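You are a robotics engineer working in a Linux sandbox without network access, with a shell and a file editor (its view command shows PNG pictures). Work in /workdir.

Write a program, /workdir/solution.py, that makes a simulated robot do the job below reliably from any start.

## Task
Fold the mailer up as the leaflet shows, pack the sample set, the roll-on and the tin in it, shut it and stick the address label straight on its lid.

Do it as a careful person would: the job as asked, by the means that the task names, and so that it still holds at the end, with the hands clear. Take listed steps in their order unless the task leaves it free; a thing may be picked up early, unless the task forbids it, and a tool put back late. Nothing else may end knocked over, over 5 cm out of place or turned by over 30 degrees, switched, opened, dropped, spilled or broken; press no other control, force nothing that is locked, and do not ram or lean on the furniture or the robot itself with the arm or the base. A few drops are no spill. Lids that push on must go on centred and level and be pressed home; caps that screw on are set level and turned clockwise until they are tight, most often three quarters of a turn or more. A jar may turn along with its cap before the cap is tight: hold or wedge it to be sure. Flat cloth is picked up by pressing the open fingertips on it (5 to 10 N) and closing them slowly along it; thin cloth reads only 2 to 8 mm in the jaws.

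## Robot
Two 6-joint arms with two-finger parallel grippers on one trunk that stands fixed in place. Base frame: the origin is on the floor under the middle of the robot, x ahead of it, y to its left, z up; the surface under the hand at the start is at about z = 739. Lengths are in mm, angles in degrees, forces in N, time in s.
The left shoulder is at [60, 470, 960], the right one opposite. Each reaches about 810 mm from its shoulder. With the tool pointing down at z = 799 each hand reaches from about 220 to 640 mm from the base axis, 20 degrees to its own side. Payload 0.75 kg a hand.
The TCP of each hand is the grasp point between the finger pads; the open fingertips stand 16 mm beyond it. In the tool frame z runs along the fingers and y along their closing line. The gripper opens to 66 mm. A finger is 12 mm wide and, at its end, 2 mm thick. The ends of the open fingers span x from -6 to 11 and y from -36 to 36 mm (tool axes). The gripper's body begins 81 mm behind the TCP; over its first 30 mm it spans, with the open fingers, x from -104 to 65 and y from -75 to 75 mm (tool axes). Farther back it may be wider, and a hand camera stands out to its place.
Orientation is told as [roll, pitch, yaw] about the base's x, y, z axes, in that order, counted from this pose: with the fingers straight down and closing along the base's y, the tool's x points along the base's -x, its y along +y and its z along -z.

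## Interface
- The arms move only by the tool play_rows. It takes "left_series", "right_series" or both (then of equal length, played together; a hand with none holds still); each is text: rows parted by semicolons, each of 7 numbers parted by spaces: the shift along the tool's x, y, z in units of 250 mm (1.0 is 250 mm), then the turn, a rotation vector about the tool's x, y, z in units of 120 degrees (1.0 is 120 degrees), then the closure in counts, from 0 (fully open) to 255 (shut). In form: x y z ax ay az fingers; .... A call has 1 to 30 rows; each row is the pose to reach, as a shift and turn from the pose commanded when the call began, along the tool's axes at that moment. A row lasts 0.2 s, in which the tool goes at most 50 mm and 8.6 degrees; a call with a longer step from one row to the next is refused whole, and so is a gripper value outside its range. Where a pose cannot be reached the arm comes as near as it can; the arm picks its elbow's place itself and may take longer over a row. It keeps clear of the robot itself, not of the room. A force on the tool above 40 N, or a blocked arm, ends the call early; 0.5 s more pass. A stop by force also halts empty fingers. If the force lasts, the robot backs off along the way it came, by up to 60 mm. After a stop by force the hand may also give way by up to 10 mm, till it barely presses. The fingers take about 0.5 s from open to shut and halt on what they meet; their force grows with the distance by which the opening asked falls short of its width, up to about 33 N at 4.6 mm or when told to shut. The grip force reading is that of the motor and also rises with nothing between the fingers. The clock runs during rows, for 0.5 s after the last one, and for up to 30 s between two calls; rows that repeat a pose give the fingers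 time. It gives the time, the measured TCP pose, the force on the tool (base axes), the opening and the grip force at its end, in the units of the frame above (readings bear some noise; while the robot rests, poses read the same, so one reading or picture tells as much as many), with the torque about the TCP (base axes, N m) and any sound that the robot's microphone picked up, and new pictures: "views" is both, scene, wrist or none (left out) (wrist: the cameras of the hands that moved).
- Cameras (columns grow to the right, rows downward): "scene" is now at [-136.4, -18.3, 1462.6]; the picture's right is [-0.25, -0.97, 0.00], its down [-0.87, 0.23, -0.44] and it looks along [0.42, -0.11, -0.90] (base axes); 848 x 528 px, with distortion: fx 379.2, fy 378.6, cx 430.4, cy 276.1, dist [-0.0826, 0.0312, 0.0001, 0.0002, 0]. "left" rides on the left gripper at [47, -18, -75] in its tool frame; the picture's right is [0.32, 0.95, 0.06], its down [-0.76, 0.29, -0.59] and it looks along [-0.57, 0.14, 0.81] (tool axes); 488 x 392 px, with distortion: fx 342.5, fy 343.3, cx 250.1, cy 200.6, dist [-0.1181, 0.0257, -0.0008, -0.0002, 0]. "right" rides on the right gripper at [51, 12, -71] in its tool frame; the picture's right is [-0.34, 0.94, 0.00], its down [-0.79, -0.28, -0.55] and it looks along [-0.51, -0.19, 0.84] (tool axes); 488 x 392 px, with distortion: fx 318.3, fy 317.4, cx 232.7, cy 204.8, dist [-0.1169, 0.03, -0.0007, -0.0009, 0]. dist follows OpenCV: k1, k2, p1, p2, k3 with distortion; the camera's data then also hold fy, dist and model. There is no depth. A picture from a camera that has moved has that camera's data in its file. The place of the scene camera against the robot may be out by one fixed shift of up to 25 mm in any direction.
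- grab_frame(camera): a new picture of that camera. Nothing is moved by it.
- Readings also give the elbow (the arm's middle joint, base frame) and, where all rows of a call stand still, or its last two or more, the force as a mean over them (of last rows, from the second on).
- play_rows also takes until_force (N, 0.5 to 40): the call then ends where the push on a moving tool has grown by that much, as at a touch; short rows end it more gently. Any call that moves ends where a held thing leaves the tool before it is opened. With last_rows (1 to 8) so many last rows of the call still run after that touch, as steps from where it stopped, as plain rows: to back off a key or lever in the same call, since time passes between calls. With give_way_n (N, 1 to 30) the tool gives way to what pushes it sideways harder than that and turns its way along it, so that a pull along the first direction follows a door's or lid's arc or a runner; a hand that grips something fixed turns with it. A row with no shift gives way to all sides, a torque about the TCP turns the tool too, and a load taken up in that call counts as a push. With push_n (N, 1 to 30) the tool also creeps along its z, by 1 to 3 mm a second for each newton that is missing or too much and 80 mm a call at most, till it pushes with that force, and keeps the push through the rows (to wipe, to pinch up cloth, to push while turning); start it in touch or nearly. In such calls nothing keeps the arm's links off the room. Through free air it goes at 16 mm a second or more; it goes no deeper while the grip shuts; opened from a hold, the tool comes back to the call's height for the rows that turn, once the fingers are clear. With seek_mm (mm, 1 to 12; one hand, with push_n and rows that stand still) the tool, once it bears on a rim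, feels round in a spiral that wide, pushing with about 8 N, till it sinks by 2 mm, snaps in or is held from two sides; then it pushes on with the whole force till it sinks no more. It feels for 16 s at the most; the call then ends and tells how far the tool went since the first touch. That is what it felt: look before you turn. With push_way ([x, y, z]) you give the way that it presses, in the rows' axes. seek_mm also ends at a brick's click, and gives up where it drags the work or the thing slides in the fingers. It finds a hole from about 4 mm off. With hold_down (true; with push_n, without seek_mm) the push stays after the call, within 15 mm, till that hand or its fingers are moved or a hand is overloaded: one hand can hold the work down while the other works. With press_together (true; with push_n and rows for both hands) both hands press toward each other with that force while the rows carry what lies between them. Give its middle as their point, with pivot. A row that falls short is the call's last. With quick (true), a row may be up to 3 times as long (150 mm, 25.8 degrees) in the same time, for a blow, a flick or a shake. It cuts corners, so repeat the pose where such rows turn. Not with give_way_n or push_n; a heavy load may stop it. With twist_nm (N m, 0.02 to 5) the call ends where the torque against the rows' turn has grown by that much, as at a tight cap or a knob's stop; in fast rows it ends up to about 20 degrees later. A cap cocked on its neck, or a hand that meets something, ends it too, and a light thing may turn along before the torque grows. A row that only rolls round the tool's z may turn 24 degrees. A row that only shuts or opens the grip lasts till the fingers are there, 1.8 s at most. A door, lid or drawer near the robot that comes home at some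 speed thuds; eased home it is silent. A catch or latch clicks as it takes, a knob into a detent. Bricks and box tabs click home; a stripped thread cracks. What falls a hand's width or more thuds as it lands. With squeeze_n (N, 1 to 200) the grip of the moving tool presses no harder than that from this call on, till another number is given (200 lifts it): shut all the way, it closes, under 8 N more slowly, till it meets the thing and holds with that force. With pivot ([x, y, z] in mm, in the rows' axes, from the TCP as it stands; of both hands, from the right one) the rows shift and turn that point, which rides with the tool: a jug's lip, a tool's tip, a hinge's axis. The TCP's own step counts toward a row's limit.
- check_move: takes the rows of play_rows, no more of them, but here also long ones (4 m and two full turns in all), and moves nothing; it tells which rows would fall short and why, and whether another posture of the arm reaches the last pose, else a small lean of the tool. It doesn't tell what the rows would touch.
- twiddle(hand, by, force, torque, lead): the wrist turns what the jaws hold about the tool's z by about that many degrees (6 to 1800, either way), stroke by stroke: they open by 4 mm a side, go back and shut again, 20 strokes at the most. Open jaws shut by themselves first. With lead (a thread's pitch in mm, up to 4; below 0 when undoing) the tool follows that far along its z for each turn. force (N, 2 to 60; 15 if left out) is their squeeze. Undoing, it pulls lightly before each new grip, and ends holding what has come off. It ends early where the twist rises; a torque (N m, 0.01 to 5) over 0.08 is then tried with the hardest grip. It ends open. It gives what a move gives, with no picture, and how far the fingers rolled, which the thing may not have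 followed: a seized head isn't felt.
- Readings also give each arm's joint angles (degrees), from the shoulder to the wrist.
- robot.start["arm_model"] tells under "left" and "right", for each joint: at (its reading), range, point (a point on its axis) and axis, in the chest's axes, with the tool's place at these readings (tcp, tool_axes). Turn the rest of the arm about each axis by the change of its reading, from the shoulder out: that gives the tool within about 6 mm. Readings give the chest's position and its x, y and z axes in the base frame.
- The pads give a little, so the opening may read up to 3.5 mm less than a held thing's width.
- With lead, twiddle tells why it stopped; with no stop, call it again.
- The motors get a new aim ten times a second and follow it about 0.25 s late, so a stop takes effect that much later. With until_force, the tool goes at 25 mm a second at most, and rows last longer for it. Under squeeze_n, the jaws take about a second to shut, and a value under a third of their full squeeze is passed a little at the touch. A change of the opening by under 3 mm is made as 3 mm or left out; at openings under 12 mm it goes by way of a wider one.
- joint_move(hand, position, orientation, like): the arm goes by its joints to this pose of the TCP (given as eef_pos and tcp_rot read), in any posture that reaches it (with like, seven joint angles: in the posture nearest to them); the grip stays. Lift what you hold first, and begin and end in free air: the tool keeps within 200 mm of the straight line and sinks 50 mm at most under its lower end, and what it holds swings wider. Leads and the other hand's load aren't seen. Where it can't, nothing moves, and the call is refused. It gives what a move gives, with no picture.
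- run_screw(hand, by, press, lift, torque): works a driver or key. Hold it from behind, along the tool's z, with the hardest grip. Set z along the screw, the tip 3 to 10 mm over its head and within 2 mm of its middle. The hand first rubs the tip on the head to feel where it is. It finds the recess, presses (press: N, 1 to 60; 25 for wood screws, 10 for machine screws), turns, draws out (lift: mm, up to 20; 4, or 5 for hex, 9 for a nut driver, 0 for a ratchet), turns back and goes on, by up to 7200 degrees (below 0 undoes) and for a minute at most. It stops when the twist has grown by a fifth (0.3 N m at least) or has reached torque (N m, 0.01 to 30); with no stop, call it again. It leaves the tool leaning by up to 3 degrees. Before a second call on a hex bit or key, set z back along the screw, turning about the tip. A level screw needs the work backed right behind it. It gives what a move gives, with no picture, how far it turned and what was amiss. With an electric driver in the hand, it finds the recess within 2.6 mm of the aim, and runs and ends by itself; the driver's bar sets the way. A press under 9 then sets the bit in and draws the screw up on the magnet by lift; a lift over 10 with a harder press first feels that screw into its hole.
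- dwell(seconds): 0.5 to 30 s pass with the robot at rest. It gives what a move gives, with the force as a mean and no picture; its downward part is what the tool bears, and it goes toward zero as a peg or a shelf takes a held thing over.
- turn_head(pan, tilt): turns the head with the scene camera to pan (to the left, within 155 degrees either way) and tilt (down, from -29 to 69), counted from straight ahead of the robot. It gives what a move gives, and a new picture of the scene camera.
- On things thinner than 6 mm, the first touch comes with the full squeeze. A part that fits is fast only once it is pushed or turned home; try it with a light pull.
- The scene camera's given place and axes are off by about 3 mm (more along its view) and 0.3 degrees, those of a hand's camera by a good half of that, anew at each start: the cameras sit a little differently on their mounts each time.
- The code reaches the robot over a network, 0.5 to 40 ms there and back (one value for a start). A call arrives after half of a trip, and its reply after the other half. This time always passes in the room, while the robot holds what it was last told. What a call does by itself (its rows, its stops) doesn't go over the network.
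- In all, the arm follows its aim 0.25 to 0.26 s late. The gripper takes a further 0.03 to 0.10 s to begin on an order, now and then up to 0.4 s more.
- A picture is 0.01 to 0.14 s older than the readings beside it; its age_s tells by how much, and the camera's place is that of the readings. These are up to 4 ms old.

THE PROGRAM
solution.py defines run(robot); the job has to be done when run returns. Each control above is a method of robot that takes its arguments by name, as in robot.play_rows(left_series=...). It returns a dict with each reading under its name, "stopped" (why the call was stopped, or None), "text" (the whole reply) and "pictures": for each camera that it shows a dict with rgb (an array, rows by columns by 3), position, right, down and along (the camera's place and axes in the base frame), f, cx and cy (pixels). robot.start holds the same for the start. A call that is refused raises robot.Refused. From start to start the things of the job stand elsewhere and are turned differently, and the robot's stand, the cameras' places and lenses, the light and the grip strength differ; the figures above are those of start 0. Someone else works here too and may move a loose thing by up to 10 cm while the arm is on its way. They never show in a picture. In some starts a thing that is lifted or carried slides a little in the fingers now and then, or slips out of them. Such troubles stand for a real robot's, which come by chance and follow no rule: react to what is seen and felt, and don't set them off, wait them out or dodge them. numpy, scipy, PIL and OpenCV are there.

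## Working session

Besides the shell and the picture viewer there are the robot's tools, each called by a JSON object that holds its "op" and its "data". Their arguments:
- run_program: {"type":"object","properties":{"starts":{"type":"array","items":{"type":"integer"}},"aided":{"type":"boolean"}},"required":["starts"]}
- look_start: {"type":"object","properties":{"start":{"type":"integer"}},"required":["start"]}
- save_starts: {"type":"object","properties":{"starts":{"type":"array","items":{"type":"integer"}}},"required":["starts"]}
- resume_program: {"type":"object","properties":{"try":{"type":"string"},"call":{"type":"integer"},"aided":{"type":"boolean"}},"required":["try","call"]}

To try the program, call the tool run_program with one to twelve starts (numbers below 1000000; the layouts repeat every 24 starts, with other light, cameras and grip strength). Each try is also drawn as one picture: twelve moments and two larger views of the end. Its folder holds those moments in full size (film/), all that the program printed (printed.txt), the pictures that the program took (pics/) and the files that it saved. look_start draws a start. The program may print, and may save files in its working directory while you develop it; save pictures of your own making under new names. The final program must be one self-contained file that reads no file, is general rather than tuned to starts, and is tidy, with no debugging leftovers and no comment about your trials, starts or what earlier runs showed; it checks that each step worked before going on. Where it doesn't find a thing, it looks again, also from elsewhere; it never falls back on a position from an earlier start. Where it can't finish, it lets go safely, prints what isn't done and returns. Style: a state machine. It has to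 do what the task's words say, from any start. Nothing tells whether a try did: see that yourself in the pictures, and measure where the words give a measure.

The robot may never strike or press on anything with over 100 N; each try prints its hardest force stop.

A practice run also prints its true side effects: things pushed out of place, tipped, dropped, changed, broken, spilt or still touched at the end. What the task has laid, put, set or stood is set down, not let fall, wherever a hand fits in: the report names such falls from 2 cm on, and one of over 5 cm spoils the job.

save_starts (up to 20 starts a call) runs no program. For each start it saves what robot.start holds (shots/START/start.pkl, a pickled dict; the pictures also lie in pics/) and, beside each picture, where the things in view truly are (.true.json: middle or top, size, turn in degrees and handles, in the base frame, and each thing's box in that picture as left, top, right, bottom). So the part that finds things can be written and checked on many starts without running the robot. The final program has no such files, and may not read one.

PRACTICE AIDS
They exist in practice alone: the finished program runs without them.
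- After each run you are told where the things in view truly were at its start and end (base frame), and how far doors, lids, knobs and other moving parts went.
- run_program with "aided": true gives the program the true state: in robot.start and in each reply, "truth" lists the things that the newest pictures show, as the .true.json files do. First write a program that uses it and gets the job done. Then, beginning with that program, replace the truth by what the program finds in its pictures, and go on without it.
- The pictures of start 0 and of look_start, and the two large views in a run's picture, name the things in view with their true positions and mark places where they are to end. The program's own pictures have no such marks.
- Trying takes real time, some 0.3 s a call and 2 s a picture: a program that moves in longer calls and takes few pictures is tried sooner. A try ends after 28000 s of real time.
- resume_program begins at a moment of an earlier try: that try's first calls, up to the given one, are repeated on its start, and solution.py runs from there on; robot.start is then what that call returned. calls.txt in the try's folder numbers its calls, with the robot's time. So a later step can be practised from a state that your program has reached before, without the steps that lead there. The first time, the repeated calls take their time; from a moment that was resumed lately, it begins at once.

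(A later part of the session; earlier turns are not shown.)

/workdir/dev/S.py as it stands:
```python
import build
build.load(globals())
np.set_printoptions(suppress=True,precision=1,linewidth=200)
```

View /workdir/pics/m.png

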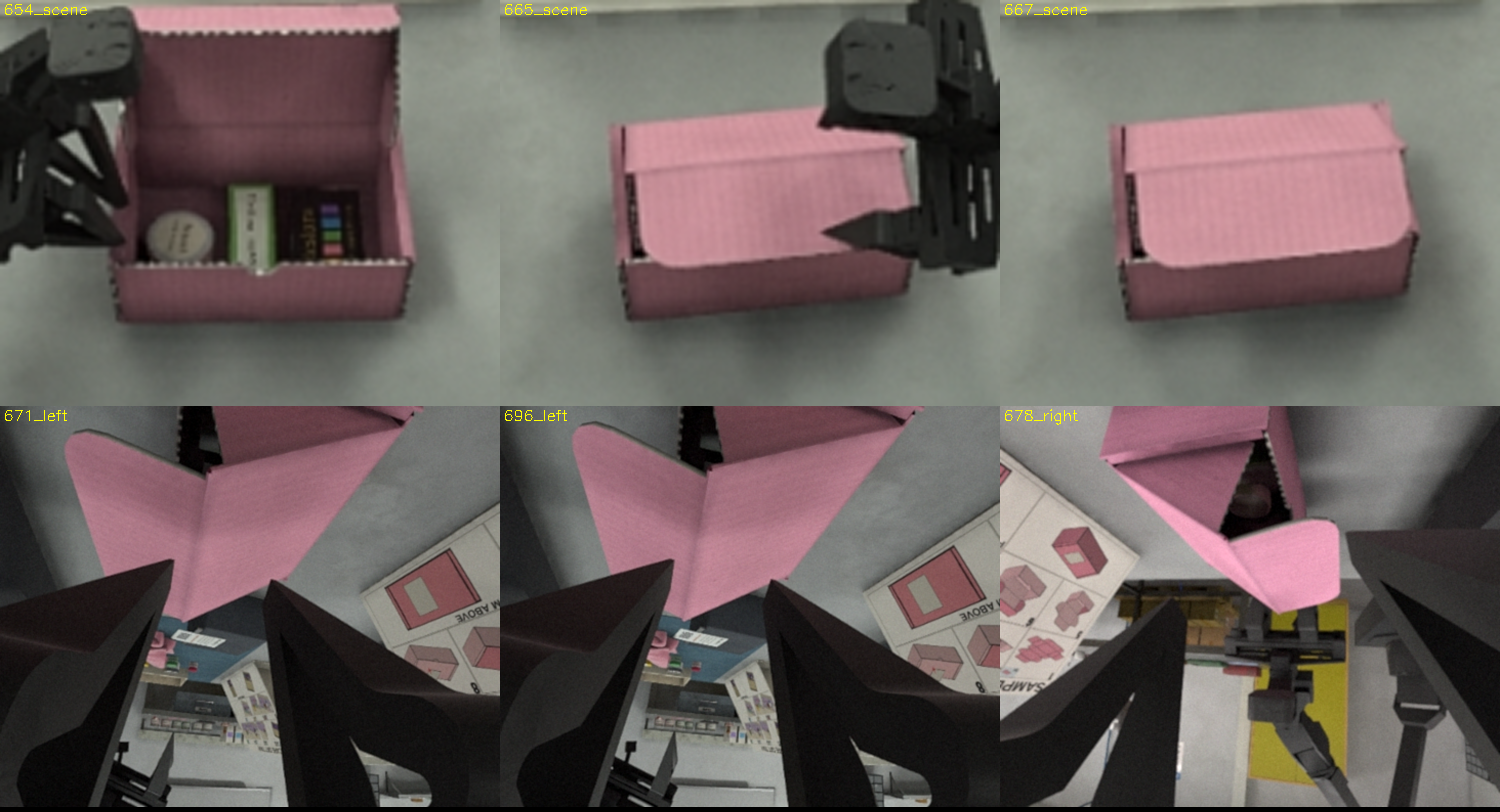

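View /workdir/runs/089_start125/film.png

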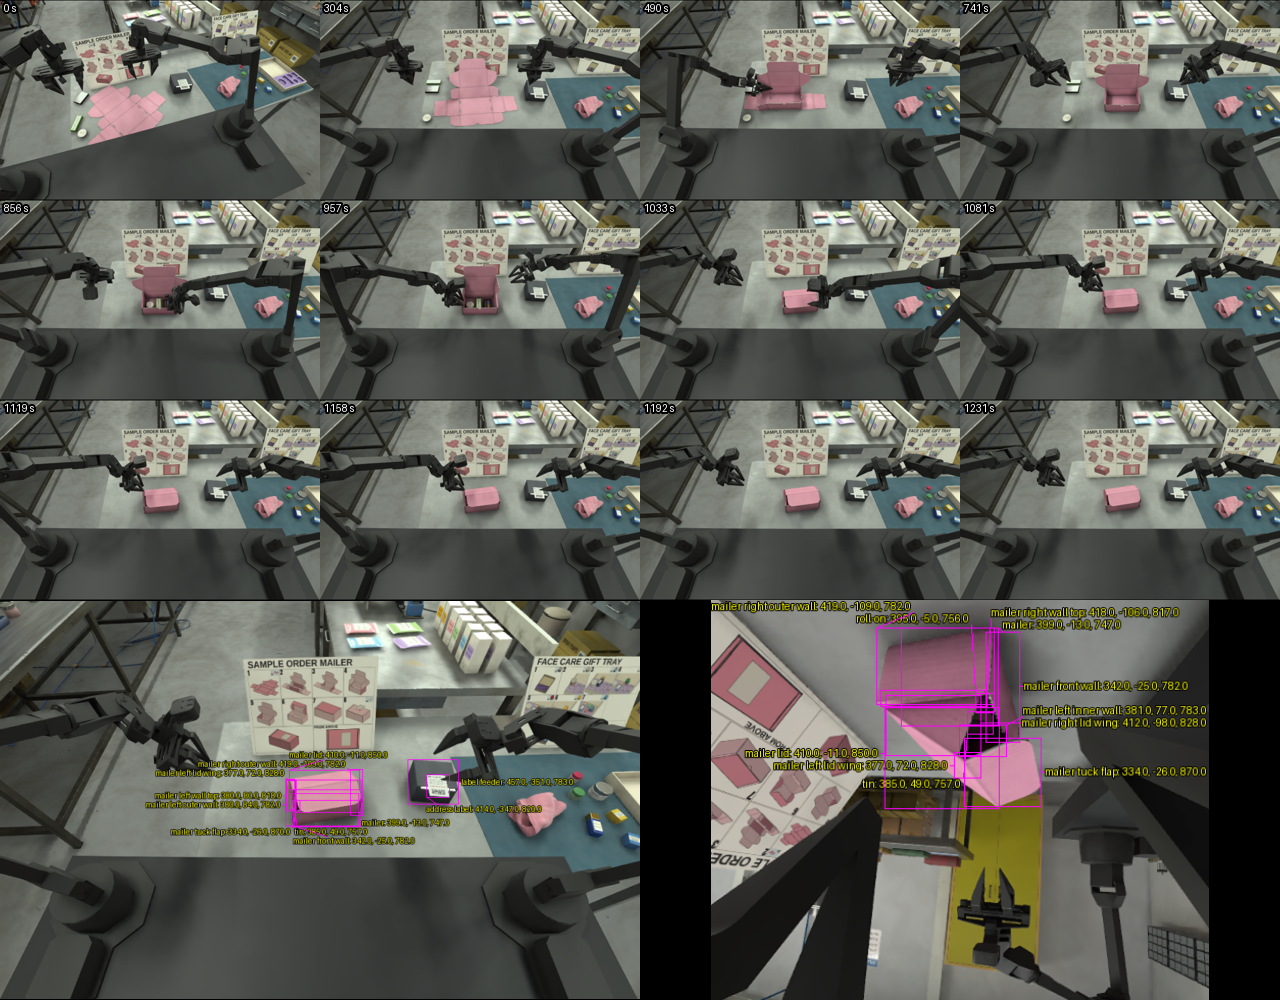

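```bash
cd /workdir/runs; for d in 088_start{101,102,226,235,244,287,291} 079_* 066_*; do awk '/^## .*SHUT/{f=1} /^## .*PEEL/{f=0} f' $d/out.txt | grep -a -E "^# " | sed -E 's/^# [0-9]+ //; s/ ERR.*//; s/:[0-9]+ \(/ (/' | tr '\n' ';' | cut -c1-230; echo; done; awk '/^## .*SHUT/{f=1} /^## .*PEEL/{f=0} f' 088_start101/out.txt | cut -c1-200
```

```text
shut (382 -19 y-1) lid:2 tf:59 lwt:94 liw:86 rwt:93;tuck_in (382 -19 y-1) tf:59 lwt:94 liw:86;press_lid (379 -22 y-2) lid:91 tf:88 lwt:94 rwt:93 riw:86;

shut (380 -16 y1) lid:1 tf:56 lwt:93 liw:86 rwt:94;tuck_in (380 -16 y1) tf:56 lwt:93 liw:86;press_lid (375 -20 y-1) lid:91 tf:88 lwt:93 rwt:94 riw:86;

shut (386 -15 y0) lid:0 tf:58 lwt:93 liw:86 rwt:94;tuck_in (386 -15 y0) tf:58 lwt:93 liw:86;press_lid (383 -19 y-1) lid:91 tf:88 rwt:94 riw:86;

shut (377 -17 y1) lid:1 tf:58 lwt:94 liw:86 rwt:93;tuck_in (377 -17 y1) tf:58 lwt:94 liw:86;press_lid (374 -20 y0) lid:91 tf:88 rwt:93 riw:86;

shut (385 -19 y0) lid:1 tf:58 lwt:94 liw:86 rwt:93;tuck_in (385 -19 y0) tf:58 lwt:94 liw:86;press_lid (379 -24 y-2) lid:91 tf:88 lwt:94 rwt:93 riw:86;

shut (377 -6 y0) lid:1 tf:57 lwt:93 liw:86 rwt:94;tuck_in (377 -6 y0) tf:57 lwt:93 liw:86;press_lid (374 -9 y-1) lid:91 tf:88 rwt:94 riw:86;

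shut (385 -19 y0) lid:2 tf:58 lwt:93 liw:86 rwt:93;tuck_in (385 -19 y0) tf:58 lwt:93 liw:86;press_lid (378 -24 y-3) lid:91 tf:88 rwt:93 riw:86;

shut (382 -6 y0) lid:1 tf:58 lwt:94 liw:86 rwt:94;tuck_in (382 -6 y0) tf:58 lwt:94 liw:86;press_lid (381 -9 y0) lid:91 tf:88 rwt:94 riw:86;

shut (382 -19 y0) lid:1 tf:58 lwt:93 liw:86 rwt:94;tuck_in (382 -19 y0) tf:58 lwt:93 liw:86;press_lid (378 -23 y-1) lid:91 tf:88 lwt:93 rwt:94 riw:86;

shut (380 -19 y2) lid:2 tf:57 lwt:93 liw:86 rwt:93;tuck_in (380 -19 y2) tf:57 lwt:93 liw:86;press_lid (373 -23 y0) lid:91 tf:88 rwt:93 riw:86;

shut (382 -15 y3) lid:2 tf:58 lwt:93 liw:86 rwt:94;tuck_in (382 -15 y3) tf:58 lwt:93 liw:86;press_lid (380 -18 y2) lid:91 tf:88 rwt:93 riw:86;

shut (381 -17 y2) lid:2 tf:58 lwt:93 liw:86 rwt:94;tuck_in (381 -17 y2) tf:58 lwt:93 liw:86;press_lid (376 -20 y1) lid:91 tf:88 lwt:93 rwt:94 riw:86;

shut (379 -17 y1) lid:1 tf:57 lwt:93 liw:86 rwt:94;tuck_in (379 -17 y1) tf:57 lwt:93 liw:86;press_lid (375 -21 y0) lid:91 tf:88 rwt:93 riw:86;

shut (378 -17 y2) lid:1 tf:58 lwt:94 liw:86 rwt:94;tuck_in (378 -17 y2) tf:58 lwt:94 liw:86;press_lid (375 -20 y1) lid:91 tf:88 rwt:94 riw:86;

shut (380 -18 y1) lid:1 tf:58 lwt:93 liw:86 rwt:93;tuck_in (380 -18 y1) tf:58 lwt:93 liw:86;press_lid (377 -21 y0) lid:91 tf:88 rwt:93 riw:86;

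shut (379 -20 y1) lid:-0 tf:58 lwt:93 liw:86 rwt:94;tuck_in (379 -20 y1) tf:58 lwt:93 liw:86;press_lid (375 -23 y-1) lid:91 tf:88 rwt:93 riw:86;

shut (377 -21 y-1) lid:2 tf:57 lwt:94 liw:86 rwt:94;tuck_in (377 -21 y-1) tf:57 lwt:94 liw:86;press_lid (373 -24 y-3) lid:91 tf:88 rwt:94 riw:86;

shut (386 -16 y0) lid:2 tf:57 lwt:93 liw:86 rwt:93;tuck_in (386 -16 y0) tf:57 lwt:93 liw:86;press_lid (383 -17 y-1) lid:91 tf:88 rwt:93 riw:86;

shut (381 -17 y1) lid:1 tf:58 lwt:93 liw:86 rwt:93;tuck_in (381 -17 y1) tf:58 lwt:93 liw:86;press_lid (379 -19 y0) lid:91 tf:88 lwt:93 rwt:93 riw:86;

## 617 1033s SHUT 
# 618 shut:245 (382 -19 y-1) lid:2 tf:59 lwt:94 liw:86 rwt:93 ERR 1,0,1 lwt-8 liw+8 rwt-7
  619 1037s tuck_in:491  q 9,-7,125,-136,-62,78
  620 1038s tuck_in:491  [R lag -1,-1,0 F -5,-3,-2 o44]
# 623 tuck_in:491 (382 -19 y-1) tf:59 lwt:94 liw:86 ERR 0,0,1 lwt-8 liw+8
  624 1042s tuck_in:492  [R lag 0,-1,2 F -6,-4,0 o44]
  625 1048s tuck_in:493 (381 -20 y-1) lid:62 tf:106 llw:94 samp(383,-72,10 y0 t0) roll(384,-15,10 y179 t0) tin(384,36,12 y65 t0) [R lag 5,0,5 F 3,2,4 o66]
  626 1049s release:116 lid:63 tf:105 llw:99 roll(383,-16,10 y178 t0) tin(383,36,12 y64 t0) [L lag 1,-2,3 F 2,-2,-3 o30]
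  627 1051s release:119 (381 -21 y-1) fw:89 bw:91 lid:64 [L lag 1,1,0 F 4,-2,-2 o30]
  628 1052s release:119  [L lag 0,1,-2 F 0,0,-3 o30]
  629 1054s press_lid:499 (380 -21 y-2) lid:91 tf:88 samp(382,-73,10 y0 t0) tin(383,35,12 y64 t0) [R lag 0,-1,-1 F 1,0,7 o66]
  630 1062s press_lid:500 
  631 1064s press_lid:502 (379 -22 y-2) samp(381,-74,10 y0 t0) roll(382,-17,10 y178 t0) tin(382,34,12 y64 t0) [R lag -6,3,4 F 0,0,-2 o66]
# 634 press_lid:502 (379 -22 y-2) lid:91 tf:88 lwt:94 rwt:93 riw:86 ERR 0,0,0 lwt-8 rwt-7 riw+8
  635 1069s press_lid:502 llw:92 [R lag -1,0,3 F 0,0,-2 o66]
```

```bash
cd /workdir/dev; wc -l src/*; cat exp.py; cat loader.py; grep -n "def \|^class " src/80_job.py
```

```text
   156 src/10_core.py
   168 src/15_pictures.py
   160 src/20_mailer.py
   308 src/30_motion.py
   314 src/40_finding.py
   176 src/50_eyes.py
   502 src/60_hands.py
   382 src/70_carrying.py
   276 src/80_job.py
  2442 total
import S; S.TRIES=4; TEyes.cheat=False
rig,J=start(robot); J.run(); print('\nEND',J.state)
import sys, traceback, shutil
sys.path.insert(0,'/workdir/dev')
def run(robot):
    env={'robot':robot}
    out=open('out.txt','w',buffering=1); old=sys.stdout; sys.stdout=out
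    src=open('/workdir/dev/exp.py').read(); open('exp.py','w').write(src)
    import build; open('built.py','w').write(build.text())
    try: exec(compile('from harness import *\n'+src,'exp','exec'),env)
    except Exception: traceback.print_exc(file=out)
    try: env["rig"].call("grab_frame",camera="scene")
    except Exception: pass
    sys.stdout=old; out.close()
14:class Job:
17:    def __init__(self, rig, eyes):
23:    def run(self):
31:    def step(self):
43:    def let_go(self, sides):
50:    def fold(self, name):
53:    def check_fold(self, name, least, most=180):
56:    def check_shut(self):
60:    def lies_at(self, place, distance=14, angle=5):
63:    def places(self):
71:    def slide(self, place):
77:    def measure(self):
84:    def survey(self):
88:    def lay_out(self):
106:    def start_back_wall(self):
116:    def move_up(self):
120:    def start_front_wall(self):
125:    def fold_front_wall(self):
131:    def hold_back_wall(self):
145:    def hold_front_wall(self):
149:    def fold_ears(self, side):
155:    def roll_side(self, side):
174:    def fold_right_ears(self):
181:    def roll_right_side(self):
186:    def fold_left_ears(self):
191:    def roll_left_side(self):
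196:    def put_in_place(self, distance, angle):
204:    def pack(self):
206:        def effort(name):
221:    def clear_walls(self):
228:    def fold_lid_flaps(self):
244:    def shut(self):
254:    def peel_label(self):
261:    def stick_label(self):
267:    def smooth_label(self):
274:def run(robot):
```

```bash
cd /workdir/dev; cat src/10_core.py src/20_mailer.py src/80_job.py
```

```text
"""Folds up a flat mailer, packs three goods in it, shuts it and sticks the address label on its lid.

Lengths are in mm, angles in degrees and forces in N. Poses are 4 x 4 matrices in the table's frame, which is the base
frame raised to the table's top. The flat mailer (the blank) is the target against which cameras and arms are measured.
The state machine is the class Job at the end.
"""

import itertools
import math
import re
from collections import Counter
from contextlib import suppress
from dataclasses import dataclass, field, replace
from enum import Enum, IntEnum
from functools import cached_property, partial

import cv2
import numpy as np
from scipy.ndimage import map_coordinates
from scipy.optimize import least_squares
from scipy.spatial.transform import Rotation

SIDES = {"left": 1, "right": -1}
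TOOL_DOWN = np.diag([-1.0, 1.0, -1.0])
OTHER = {"left": "right", "right": "left"}
FULL_OPENING = 66.0
FINGERTIP = 16.0
ROUGH_TABLE_HEIGHT = 739.0
DECK_CORNER = (190, 600, 840)


# ---------------------------------------------------------------- geometry

def vec(*values):
    return np.array(values, float)


def unit(v):
    v = np.asarray(v, float)
    return v / np.linalg.norm(v)


def turn(axis, degrees):
    if isinstance(axis, str):
        axis = np.eye(3)["xyz".index(axis)]
    return cv2.Rodrigues(unit(axis) * math.radians(degrees))[0]


def pose(position=(0, 0, 0), axes=None):
    T = np.eye(4)
    T[:3, 3] = position
    if axes is not None:
        T[:3, :3] = axes
    return T


def inverse(T):
    return pose(-T[:3, :3].T @ T[:3, 3], T[:3, :3].T)


def apply(T, points):
    return np.asarray(points, float) @ T[:3, :3].T + T[:3, 3]


def rotvec(R):
    return Rotation.from_matrix(R).as_rotvec(degrees=True)


def from_rotvec(v):
    return cv2.Rodrigues(np.radians(v))[0]


def nudged(T, change):
    return T @ pose(change[:3], from_rotvec(change[3:6]))


def spot(x, y, yaw=0.0):
    """A place on the table."""
    return pose((x, y, 0), turn("z", yaw))


def blend(A, B, t):
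    swing = rotvec(A[:3, :3].T @ B[:3, :3])
    return pose(A[:3, 3] * (1 - t) + B[:3, 3] * t, A[:3, :3] @ from_rotvec(swing * t))


def gap(A, B):
    """Distance (mm) and angle (degrees) between two poses."""
    return np.linalg.norm(A[:3, 3] - B[:3, 3]), np.linalg.norm(rotvec(A[:3, :3].T @ B[:3, :3]))


def wrap(degrees, period=360.0):
    return (degrees + period / 2) % period - period / 2


def sin(degrees):
    return math.sin(math.radians(degrees))


def cos(degrees):
    return math.cos(math.radians(degrees))


def heading(direction):
    return math.degrees(math.atan2(direction[1], direction[0]))


def steps(first, last, step):
    return np.linspace(first, last, max(2, math.ceil(abs(last - first) / step) + 1))


def cheapest(options):
    return min(options, key=lambda option: option[0])


def read_pose(reply, side):
    axes = Rotation.from_euler("xyz", reply[side + "_tcp_rot"], degrees=True).as_matrix()
    return pose(reply[side + "_eef_pos"], axes @ TOOL_DOWN)


class Kinematics:
    """One arm's joints, from the model that the robot gives."""

    def __init__(self, start, side):
        model = start["arm_model"][side]
        chest = pose(start["chest position"], Rotation.from_matrix(np.array(start["chest axes"]).T).as_matrix())
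        self.used = [i for i, (lo, hi) in enumerate(model["range"]) if hi > lo]
        self.at = np.array(model["at"])[self.used]
        self.range = np.array(model["range"])[self.used]
        self.points = apply(chest, np.array(model["point"])[self.used])
        self.axes = np.array([unit(chest[:3, :3] @ model["axis"][i]) for i in self.used])
        self.tool = chest @ pose(model["tcp"], Rotation.from_matrix(np.array(model["tool_axes"]).T).as_matrix())

    def forward(self, q):
        """The tool's pose, and each joint's point and axis."""
        M = np.eye(4)
        points, axes = [], []
        for point, axis, angle in zip(self.points, self.axes, np.radians(q - self.at)):
            points.append(apply(M, point))
            axes.append(M[:3, :3] @ axis)
            R = cv2.Rodrigues(axis * angle)[0]
            M = M @ pose(point - R @ point, R)
        return M @ self.tool, np.array(points), np.array(axes)

    def solve(self, T, q):
        """Joint angles near q for a tool pose, and by how much they miss it."""
        q = np.array(q, float)
        for _ in range(60):
            now, points, axes = self.forward(q)
            miss = np.r_[T[:3, 3] - now[:3, 3], 200 * cv2.Rodrigues(T[:3, :3] @ now[:3, :3].T)[0].ravel()]
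            if np.linalg.norm(miss) < 0.05:
                break
            J = np.vstack([np.cross(axes, now[:3, 3] - points).T, 200 * axes.T])
            step = np.degrees(np.linalg.solve(J.T @ J + 30 * np.eye(len(q)), J.T @ miss))
            q = np.clip(q + step * min(1, 20 / np.abs(step).max()), *self.range.T)
        return q, np.linalg.norm(miss)
# ---------------------------------------------------------------- the mailer's shape
# The mailer's own frame has its origin on the table under the middle of the floor,
# x toward the lid, y to the left and z up. Outlines are those of the flat blank.

CARD = 3.0
THUMB_NOTCH = 13.0


@dataclass
class Panel:
    parent: str
    hinge: np.ndarray
    outward: np.ndarray
    outline: np.ndarray

    @property
    def length(self):
        return np.ptp(self.outline @ self.outward[:2])

    @property
    def width(self):
        return np.ptp(self.outline @ self.outward[1::-1])

    def point(self, along, radius):
        """The point of the blank at this place along the crease and this far from it."""
        return np.where(self.outward[:2] == 0, along, (self.hinge + radius * self.outward)[:2])

    def swing(self, degrees):
        R = turn(np.cross(self.outward, (0, 0, 1)), degrees)
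        return pose(self.hinge - R @ self.hinge, R)


def make_panels():
    def panel(parent, hinge, outward, outline, mirror=(1, 1)):
        outline = np.array(outline, float) * mirror
        if cv2.contourArea(outline.astype(np.float32), True) < 0:
            outline = outline[::-1]
        return Panel(parent, vec(*vec(*hinge) * mirror, CARD / 2), vec(*vec(*outward) * mirror, 0), outline)

    def across(half):
        return half + [(x, -y) for x, y in half[::-1]]

    def along(half):
        return half + [(-x, y) for x, y in half[::-1]]

    panels = {
        "floor": panel("", (0, 0), (1, 0), across([(-58.8, 98.3), (58.8, 98.3)])),
        "front wall": panel("floor", (-58.8, 0), (-1, 0), across([(-58.8, 95), (-129.8, 95)])),
        "back wall": panel("floor", (58.8, 0), (1, 0), across([(58.8, 95), (129.8, 95)])),
        "lid": panel("back wall", (129.8, 0), (1, 0), across([(129.8, 87), (244.3, 87)])),
        "tuck flap": panel("lid", (244.3, 0), (1, 0), across([(244.3, 82.4), (290, 82.4), (302.5, 75), (308.8, 61)])),
    }
    ear = [(61.5, 95), (61.5, 150), (112, 150), (127, 123), (127.5, 95)]
    wing = [(242, 87), (216, 149), (181, 149), (166, 139.5), (153, 128.3), (142.7, 116.3), (134.5, 101), (131, 87)]
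    for side, s in SIDES.items():
        for name, parent, start, half in (("outer wall", "floor", 98.3, [(60.3, 98.3), (60.3, 169.2)]),
                                          ("wall top", side + " outer wall", 169.2, [(56.5, 169.2), (56.5, 176)]),
                                          ("inner wall", side + " wall top", 176, [(56, 176), (54, 246)])):
            panels[f"{side} {name}"] = panel(parent, (0, start), (0, 1), along(half), (1, s))
        panels[side + " front ear"] = panel("front wall", (61.5, 95), (0, 1), ear, (-1, s))
        panels[side + " back ear"] = panel("back wall", (61.5, 95), (0, 1), ear, (1, s))
        panels[side + " lid wing"] = panel("lid", (198, 87), (0, 1), wing, (1, s))
    return panels


PANELS = make_panels()


def outline_marks(outline, spacing):
    """Points along a counter-clockwise outline, with the directions along it and out of it."""
    marks = []
    for a, b in zip(outline, np.roll(outline, -1, 0)):
        count = max(1, round(np.linalg.norm(b - a) / spacing))
        x, y = unit(b - a)
        marks += [((*(a + (b - a) * (i + 0.5) / count), 0), (x, y, 0), (y, -x, 0)) for i in range(count)]
    return np.array(marks).transpose(1, 0, 2)


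def make_marks():
    """The marks on all panels' edges: where they are, whose they are, and which crease (if any) they lie on."""
    marks, owners, creases = [], [], []
    for i, (name, panel) in enumerate(PANELS.items()):
        own = outline_marks(panel.outline, 6)
        own = own[:, (own[0, :, 0] > -129) | (np.abs(own[0, :, 1]) > THUMB_NOTCH)]
        own[0, :, 2] = CARD / 2
        crease = np.full(own.shape[1], -1)
        for k, (other, joined) in enumerate(PANELS.items()):
            if joined.parent and name in (other, joined.parent):
                crease[np.abs((own[0] - joined.hinge) @ joined.outward) < 0.1] = k
        marks.append(own)
        owners.append(np.full(len(crease), i))
        creases.append(crease)
    return np.concatenate(marks, 1), np.concatenate(owners), np.concatenate(creases)


MARKS, MARK_OWNERS, MARK_CREASES = make_marks()


@dataclass
class Mailer:
    """Where the mailer lies and how far each of its creases is folded."""

    place: np.ndarray
    folds: dict = field(default_factory=lambda: dict.fromkeys(PANELS, 0.0))

    def folded(self, changes):
        return Mailer(self.place, {**self.folds, **changes})

    def moved(self, place):
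        return Mailer(place, self.folds)

    def frame(self, name):
        """Takes points of the flat blank to where this panel now has them."""
        panel = PANELS[name]
        return self.frame(panel.parent) @ panel.swing(self.folds[name]) if panel.parent else self.place

    @cached_property
    def frames(self):
        return np.array([self.frame(name) for name in PANELS])

    def edges(self):
        frames = self.frames[MARK_OWNERS]
        points, along, outward = np.einsum("nij,knj->kni", frames[:, :3, :3], MARKS)
        return points + frames[:, :3, 3], along, outward

    def corners(self):
        return [apply(frame, np.insert(panel.outline, 2, CARD / 2, 1)) for frame, panel in zip(self.frames, PANELS.values())]

    def tucked_in(self):
        """Whether the tuck flap's edge is on the inner side of the front wall."""
        edge = apply(self.frame("tuck flap"), (*PANELS["tuck flap"].point(0, PANELS["tuck flap"].length), 0))
        return apply(inverse(self.frame("front wall")), edge)[2] > -2 * CARD

    def first_hit(self, eye, points):
        """How far beyond each point (mm) the sight line through it first meets card."""
        nearest = np.full(len(points), np.inf)
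        for frame, panel in zip(self.frames, PANELS.values()):
            start, rays = apply(inverse(frame), eye), (points - eye) @ frame[:3, :3]
            share = (CARD / 2 - start[2]) / np.where(rays[:, 2] == 0, 1e-9, rays[:, 2])
            normals = (np.roll(panel.outline, -1, 0) - panel.outline)[:, ::-1] * (1, -1)
            inside = np.all((start + share[:, None] * rays)[:, :2] @ normals.T <= np.sum(panel.outline * normals, 1), 1)
            nearest = np.where(inside & (share > 0), np.minimum(nearest, share), nearest)
        return (nearest - 1) * np.linalg.norm(points - eye, axis=1)

    def seen_in(self, picture):
        """For each mark, the offset to the face of the card that is seen, and how its edge shows."""
        points, along, outward = self.edges()
        normals = self.frames[MARK_OWNERS, :3, 2]
        sight = picture.eye - points
        pixel = np.linalg.norm(sight, axis=1) / picture.K[0, 0]
        across = np.cross(sight, along)
        across *= (np.sign(np.sum(across * outward, 1)) / np.linalg.norm(across, axis=1))[:, None]
        cut, facing = MARK_CREASES < 0, np.sum(sight * outward, 1) > 0.4 * np.linalg.norm(sight, axis=1)
        flat = np.array(list(self.folds.values()))[MARK_CREASES] < 25
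        cues = np.where(cut, np.where(facing, Cue.CUT, Cue.SHADE), np.where(flat, Cue.CREASE, Cue.SHADE))
        cues[np.isinf(self.first_hit(picture.eye, points + across * (2 + 1.5 * pixel[:, None])))] = Cue.CARD
        cues[self.first_hit(picture.eye, points - 1.5 * outward) < -4] = Cue.HIDDEN
        cues[picture.at(picture.blocked, picture.project(points)) > 0.5] = Cue.HIDDEN
        face = np.sign(np.sum(normals * np.where((~cut & (cues == Cue.CARD))[:, None], across, sight), 1))
        return normals * (CARD / 2 * face * (cues != Cue.CUT))[:, None], cues
# ---------------------------------------------------------------- the job

State = Enum("State", "MEASURE SURVEY LAY_OUT START_BACK_WALL MOVE_UP START_FRONT_WALL FOLD_FRONT_WALL "
                      "FOLD_RIGHT_EARS ROLL_RIGHT_SIDE FOLD_LEFT_EARS ROLL_LEFT_SIDE PACK CLEAR_WALLS FOLD_LID_FLAPS SHUT "
                      "PEEL_LABEL STICK_LABEL SMOOTH_LABEL DONE GIVE_UP")
PARTS = {"folding the mailer": State.ROLL_LEFT_SIDE, "packing the goods": State.PACK, "shutting the lid": State.SHUT,
         "sticking the label on": State.SMOOTH_LABEL}
TRIES = 6
MOST_VISITS = 20
LEFT_SIDE_PLACE = spot(385, -10)
PACKING_PLACE = spot(379, -7)


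class Job:
    """The state machine. Each state's method does what is still missing of its step, checks it and names the next state."""

    def __init__(self, rig, eyes):
        self.rig, self.eyes = rig, eyes
        self.folding, self.carrying, self.labelling = (work(rig, eyes) for work in (Folding, Carrying, Labelling))
        self.state = State.MEASURE
        self.visits, self.failures, self.tab_clicks = Counter(), Counter(), Counter()

    def run(self):
        while self.state not in (State.DONE, State.GIVE_UP):
            reached = self.state
            self.step()
        if self.state == State.GIVE_UP:
            self.let_go(SIDES)
            print("Not done:", ", ".join(part for part, last in PARTS.items() if reached.value <= last.value))

    def step(self):
        state = self.state
        self.visits[state] += 1
        try:
            self.state = getattr(self, state.name.lower())()
        except Trouble as trouble:
            print(f"{state.name}: {trouble}")
            self.failures[state] += 1
            self.let_go(side for side, arm in self.rig.arms.items() if not arm.hold)
        if self.failures[state] >= TRIES or self.visits[self.state] >= MOST_VISITS:
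            self.state = State.GIVE_UP

    def let_go(self, sides):
        for side in sides:
            try:
                self.folding.release(side)
            except Trouble as trouble:
                print(f"letting go: {trouble}")

    def fold(self, name):
        return self.eyes.mailer.folds[name]

    def check_fold(self, name, least, most=180):
        check(least <= self.fold(name) <= most, f"the {name} stands at {self.fold(name):.0f} degrees")

    def check_shut(self):
        self.check_fold("lid", 87)
        check(self.eyes.mailer.tucked_in(), "the tuck flap is outside the front wall")

    def lies_at(self, place, distance=14, angle=5):
        return np.all(np.less(gap(self.eyes.mailer.place, place), (distance, angle)))

    def places(self):
        """Where the mailer is to lie while it is flat, while its walls are raised, and while its right side is rolled."""
        feeder = replace(LABEL, size=vec(142, 120), place=self.eyes.label.place @ spot(31, 0)).edges()[0]
        edge = self.eyes.table_edge[1, 3]
        flat = spot(min(305, -apply(inverse(self.eyes.leaflet), (322, -65, 0))[1]), min(-65, max(edge - 340, feeder[:, 1].max() + 160)))
        beside_feeder = (feeder[:, 1] + np.interp(feeder[:, 0], (385, 420), (375, 295))).max()
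        return flat, spot(395, min(40, edge - 175)), spot(398, max(40, beside_feeder))

    def slide(self, place):
        for _ in range(3):
            if not self.lies_at(place):
                self.folding.slide_blank(place)
        check(self.lies_at(place), "the blank has not followed the fingers")

    def measure(self):
        for side in SIDES:
            self.eyes.clear_view(side)
        self.eyes.find_blank()
        self.eyes.calibrate_arms()
        return State.SURVEY

    def survey(self):
        self.eyes.survey_table()
        return State.LAY_OUT

    def lay_out(self):
        """Parks the goods, one at a time, and slides the blank square in front of the robot."""
        self.eyes.observe()
        self.eyes.review_goods()
        flat, *later = self.places()
        blank = [panel.outline for panel in PANELS.values()]
        low_parts = [rectangle(225, 330) - (17, 0), rectangle(120, 500)]
        wanted = swept(blank + [rectangle(70, 400) + (95, 0)], flat, flat) + swept(low_parts, flat, *later, LEFT_SIDE_PLACE)
        square = self.lies_at(flat)
        moves = self.carrying.plan_parking(wanted if square else swept(blank, self.eyes.mailer.place, flat), wanted)
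        if moves:
            self.carrying.park(*moves[0])
        elif square:
            return State.START_BACK_WALL
        else:
            self.slide(flat)
        return State.LAY_OUT

    def start_back_wall(self):
        if self.fold("left back ear") < 9:
            self.folding.hold_down("right", (48, -20, CARD), attitude(-90), 26)
            self.folding.crank_back_ear()
            self.check_fold("left back ear", 9)
        self.folding.hold_down("right", (-10, -20, CARD), attitude(-90), 20)
        self.folding.lift_back_wall()
        self.check_fold("back wall", 30)
        return State.MOVE_UP

    def move_up(self):
        self.slide(self.places()[1])
        return State.START_FRONT_WALL

    def start_front_wall(self):
        self.folding.lift_front_wall()
        self.check_fold("front wall", 14)
        return State.FOLD_FRONT_WALL

    def fold_front_wall(self):
        self.folding.hold_down("left", (-5, 162, CARD), attitude(90, 18, 90), 20, FULL_OPENING)
        self.folding.fold_front_wall(152)
        self.check_fold("front wall", 78, 102)
        return State.FOLD_RIGHT_EARS

    def hold_back_wall(self):
        """Sees to it that the left hand holds the back wall upright, with room for the right hand beside the mailer."""
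        if self.rig.arms["left"].hold == Hold.BACK_WALL and self.fold("back wall") < 80:
            self.folding.release("left")
        if self.rig.arms["left"].hold != Hold.BACK_WALL:
            self.folding.hold_down("right", (-22, -55, CARD), attitude(-90), 20)
            self.folding.hold_back_wall()
            self.folding.release("right")
        self.eyes.find_label()
        self.eyes.observe()
        if not self.lies_at(self.places()[2], 8, 3):
            self.folding.slide_held("left", self.places()[2])
        self.check_fold("back wall", 80)

    def hold_front_wall(self):
        if self.rig.arms["right"].hold != Hold.FRONT_WALL:
            self.folding.hold_front_wall()

    def fold_ears(self, side):
        for end, motion in (("back", self.folding.roll_back_ear), ("front", self.folding.twist_front_ear)):
            if self.fold(f"{side} {end} ear") < 68:
                motion(side, 155)
                self.check_fold(f"{side} {end} ear", 68)

    def roll_side(self, side):
        outer = side + " outer wall"
        if self.failures[self.state]:
            self.eyes.observe(None, outer, side + " wall top", outer)
        if self.fold(outer) < 25:
            self.folding.raise_side(side, 6 + 2 * min(2, self.failures[self.state]))
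            self.check_fold(outer, 25)
        if self.fold(outer) < 82 or not self.tab_clicks[side]:
            clicks = self.rig.clicks
            try:
                self.folding.roll_side(side, LEFT_SIDE_PLACE)
                if self.rig.clicks == clicks:
                    self.folding.latch_side(side)
                self.folding.seat_side(side)
            finally:
                self.tab_clicks[side] += self.rig.clicks - clicks
        check(self.tab_clicks[side], f"the {side} tabs have not clicked in")
        self.check_fold(outer, 82)

    def fold_right_ears(self):
        self.hold_back_wall()
        self.fold_ears("right")
        if self.fold("front wall") < 82.5:
            self.folding.twist_front_ear("right", 135)
        return State.ROLL_RIGHT_SIDE

    def roll_right_side(self):
        self.hold_back_wall()
        self.roll_side("right")
        return State.FOLD_LEFT_EARS

    def fold_left_ears(self):
        self.hold_front_wall()
        self.fold_ears("left")
        return State.ROLL_LEFT_SIDE

    def roll_left_side(self):
        self.hold_front_wall()
        self.roll_side("left")
        return State.PACK

    def put_in_place(self, distance, angle):
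        """Slides the open mailer back within reach of both hands if it has strayed too far."""
        self.eyes.observe()
        if not self.lies_at(PACKING_PLACE, distance, angle):
            self.folding.release("left")
            self.hold_front_wall()
            self.folding.slide_held("right", PACKING_PLACE)

    def pack(self):
        """Packs one of the goods. If it can, the light roll-on goes last, so that the fingers do not nudge it later."""
        def effort(name):
            solid = self.eyes.goods[name]
            graspable = self.carrying.choose_grasp(name, solid, PACKING_RAKES, lambda *_: [])
            return not graspable, name == "roll-on", np.linalg.norm(solid.place[:2, 3] - self.rig.arms["left"].shoulder)

        self.put_in_place(18, 7)
        if self.rig.arms["right"].hold:
            self.folding.release("right")
            self.eyes.observe()
        self.eyes.review_goods()
        self.eyes.note_packed()
        if self.eyes.goods:
            self.carrying.pack(min(self.eyes.goods, key=effort))
        return State.PACK if self.eyes.goods else State.CLEAR_WALLS

    def clear_walls(self):
        name = max(self.eyes.packed, key=lambda name: overstep(self.eyes.packed[name]))
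        if overstep(self.eyes.packed[name]) < 0 or self.visits[self.state] > len(GOODS):
            return State.FOLD_LID_FLAPS
        self.carrying.draw_inward(name)
        return State.CLEAR_WALLS

    def fold_lid_flaps(self):
        self.put_in_place(14, 5)
        for side in SIDES:
            wing = side + " lid wing"
            if self.fold(wing) < 86:
                self.folding.hold_wall_top(OTHER[side])
                if self.fold(wing) < 55:
                    self.folding.twist_wing(side, 134)
                    self.check_fold(wing, 55)
                self.folding.roll_wing(side, 157 + 3 * min(2, self.failures[self.state]))
                self.check_fold(wing, 86)
        self.folding.hold_wall_top("left")
        self.folding.twist_tuck(100)
        self.check_fold("tuck flap", 40)
        return State.SHUT

    def shut(self):
        self.eyes.observe(None, "lid", "tuck flap", "lid")
        if self.fold("lid") < 66 or not self.eyes.mailer.tucked_in():
            self.folding.hold_wall_top("left")
            self.folding.tuck_in()
            self.folding.release("left")
        self.folding.press_lid()
        self.check_shut()
        return State.PEEL_LABEL

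    def peel_label(self):
        if self.rig.arms["right"].hold != Hold.LABEL:
            self.eyes.find_label()
            self.labelling.pinch()
        self.labelling.peel()
        return State.STICK_LABEL

    def stick_label(self):
        if self.rig.arms["right"].hold != Hold.LABEL:
            return State.SMOOTH_LABEL if self.labelling.laid else State.PEEL_LABEL
        self.labelling.stick()
        return State.SMOOTH_LABEL

    def smooth_label(self):
        place = self.labelling.smooth()
        self.check_shut()
        check(abs(heading(place[:3, 0])) < 6, "the label is not straight")
        return State.DONE


def run(robot):
    rig = Rig(robot)
    Job(rig, Eyes(rig)).run()
```

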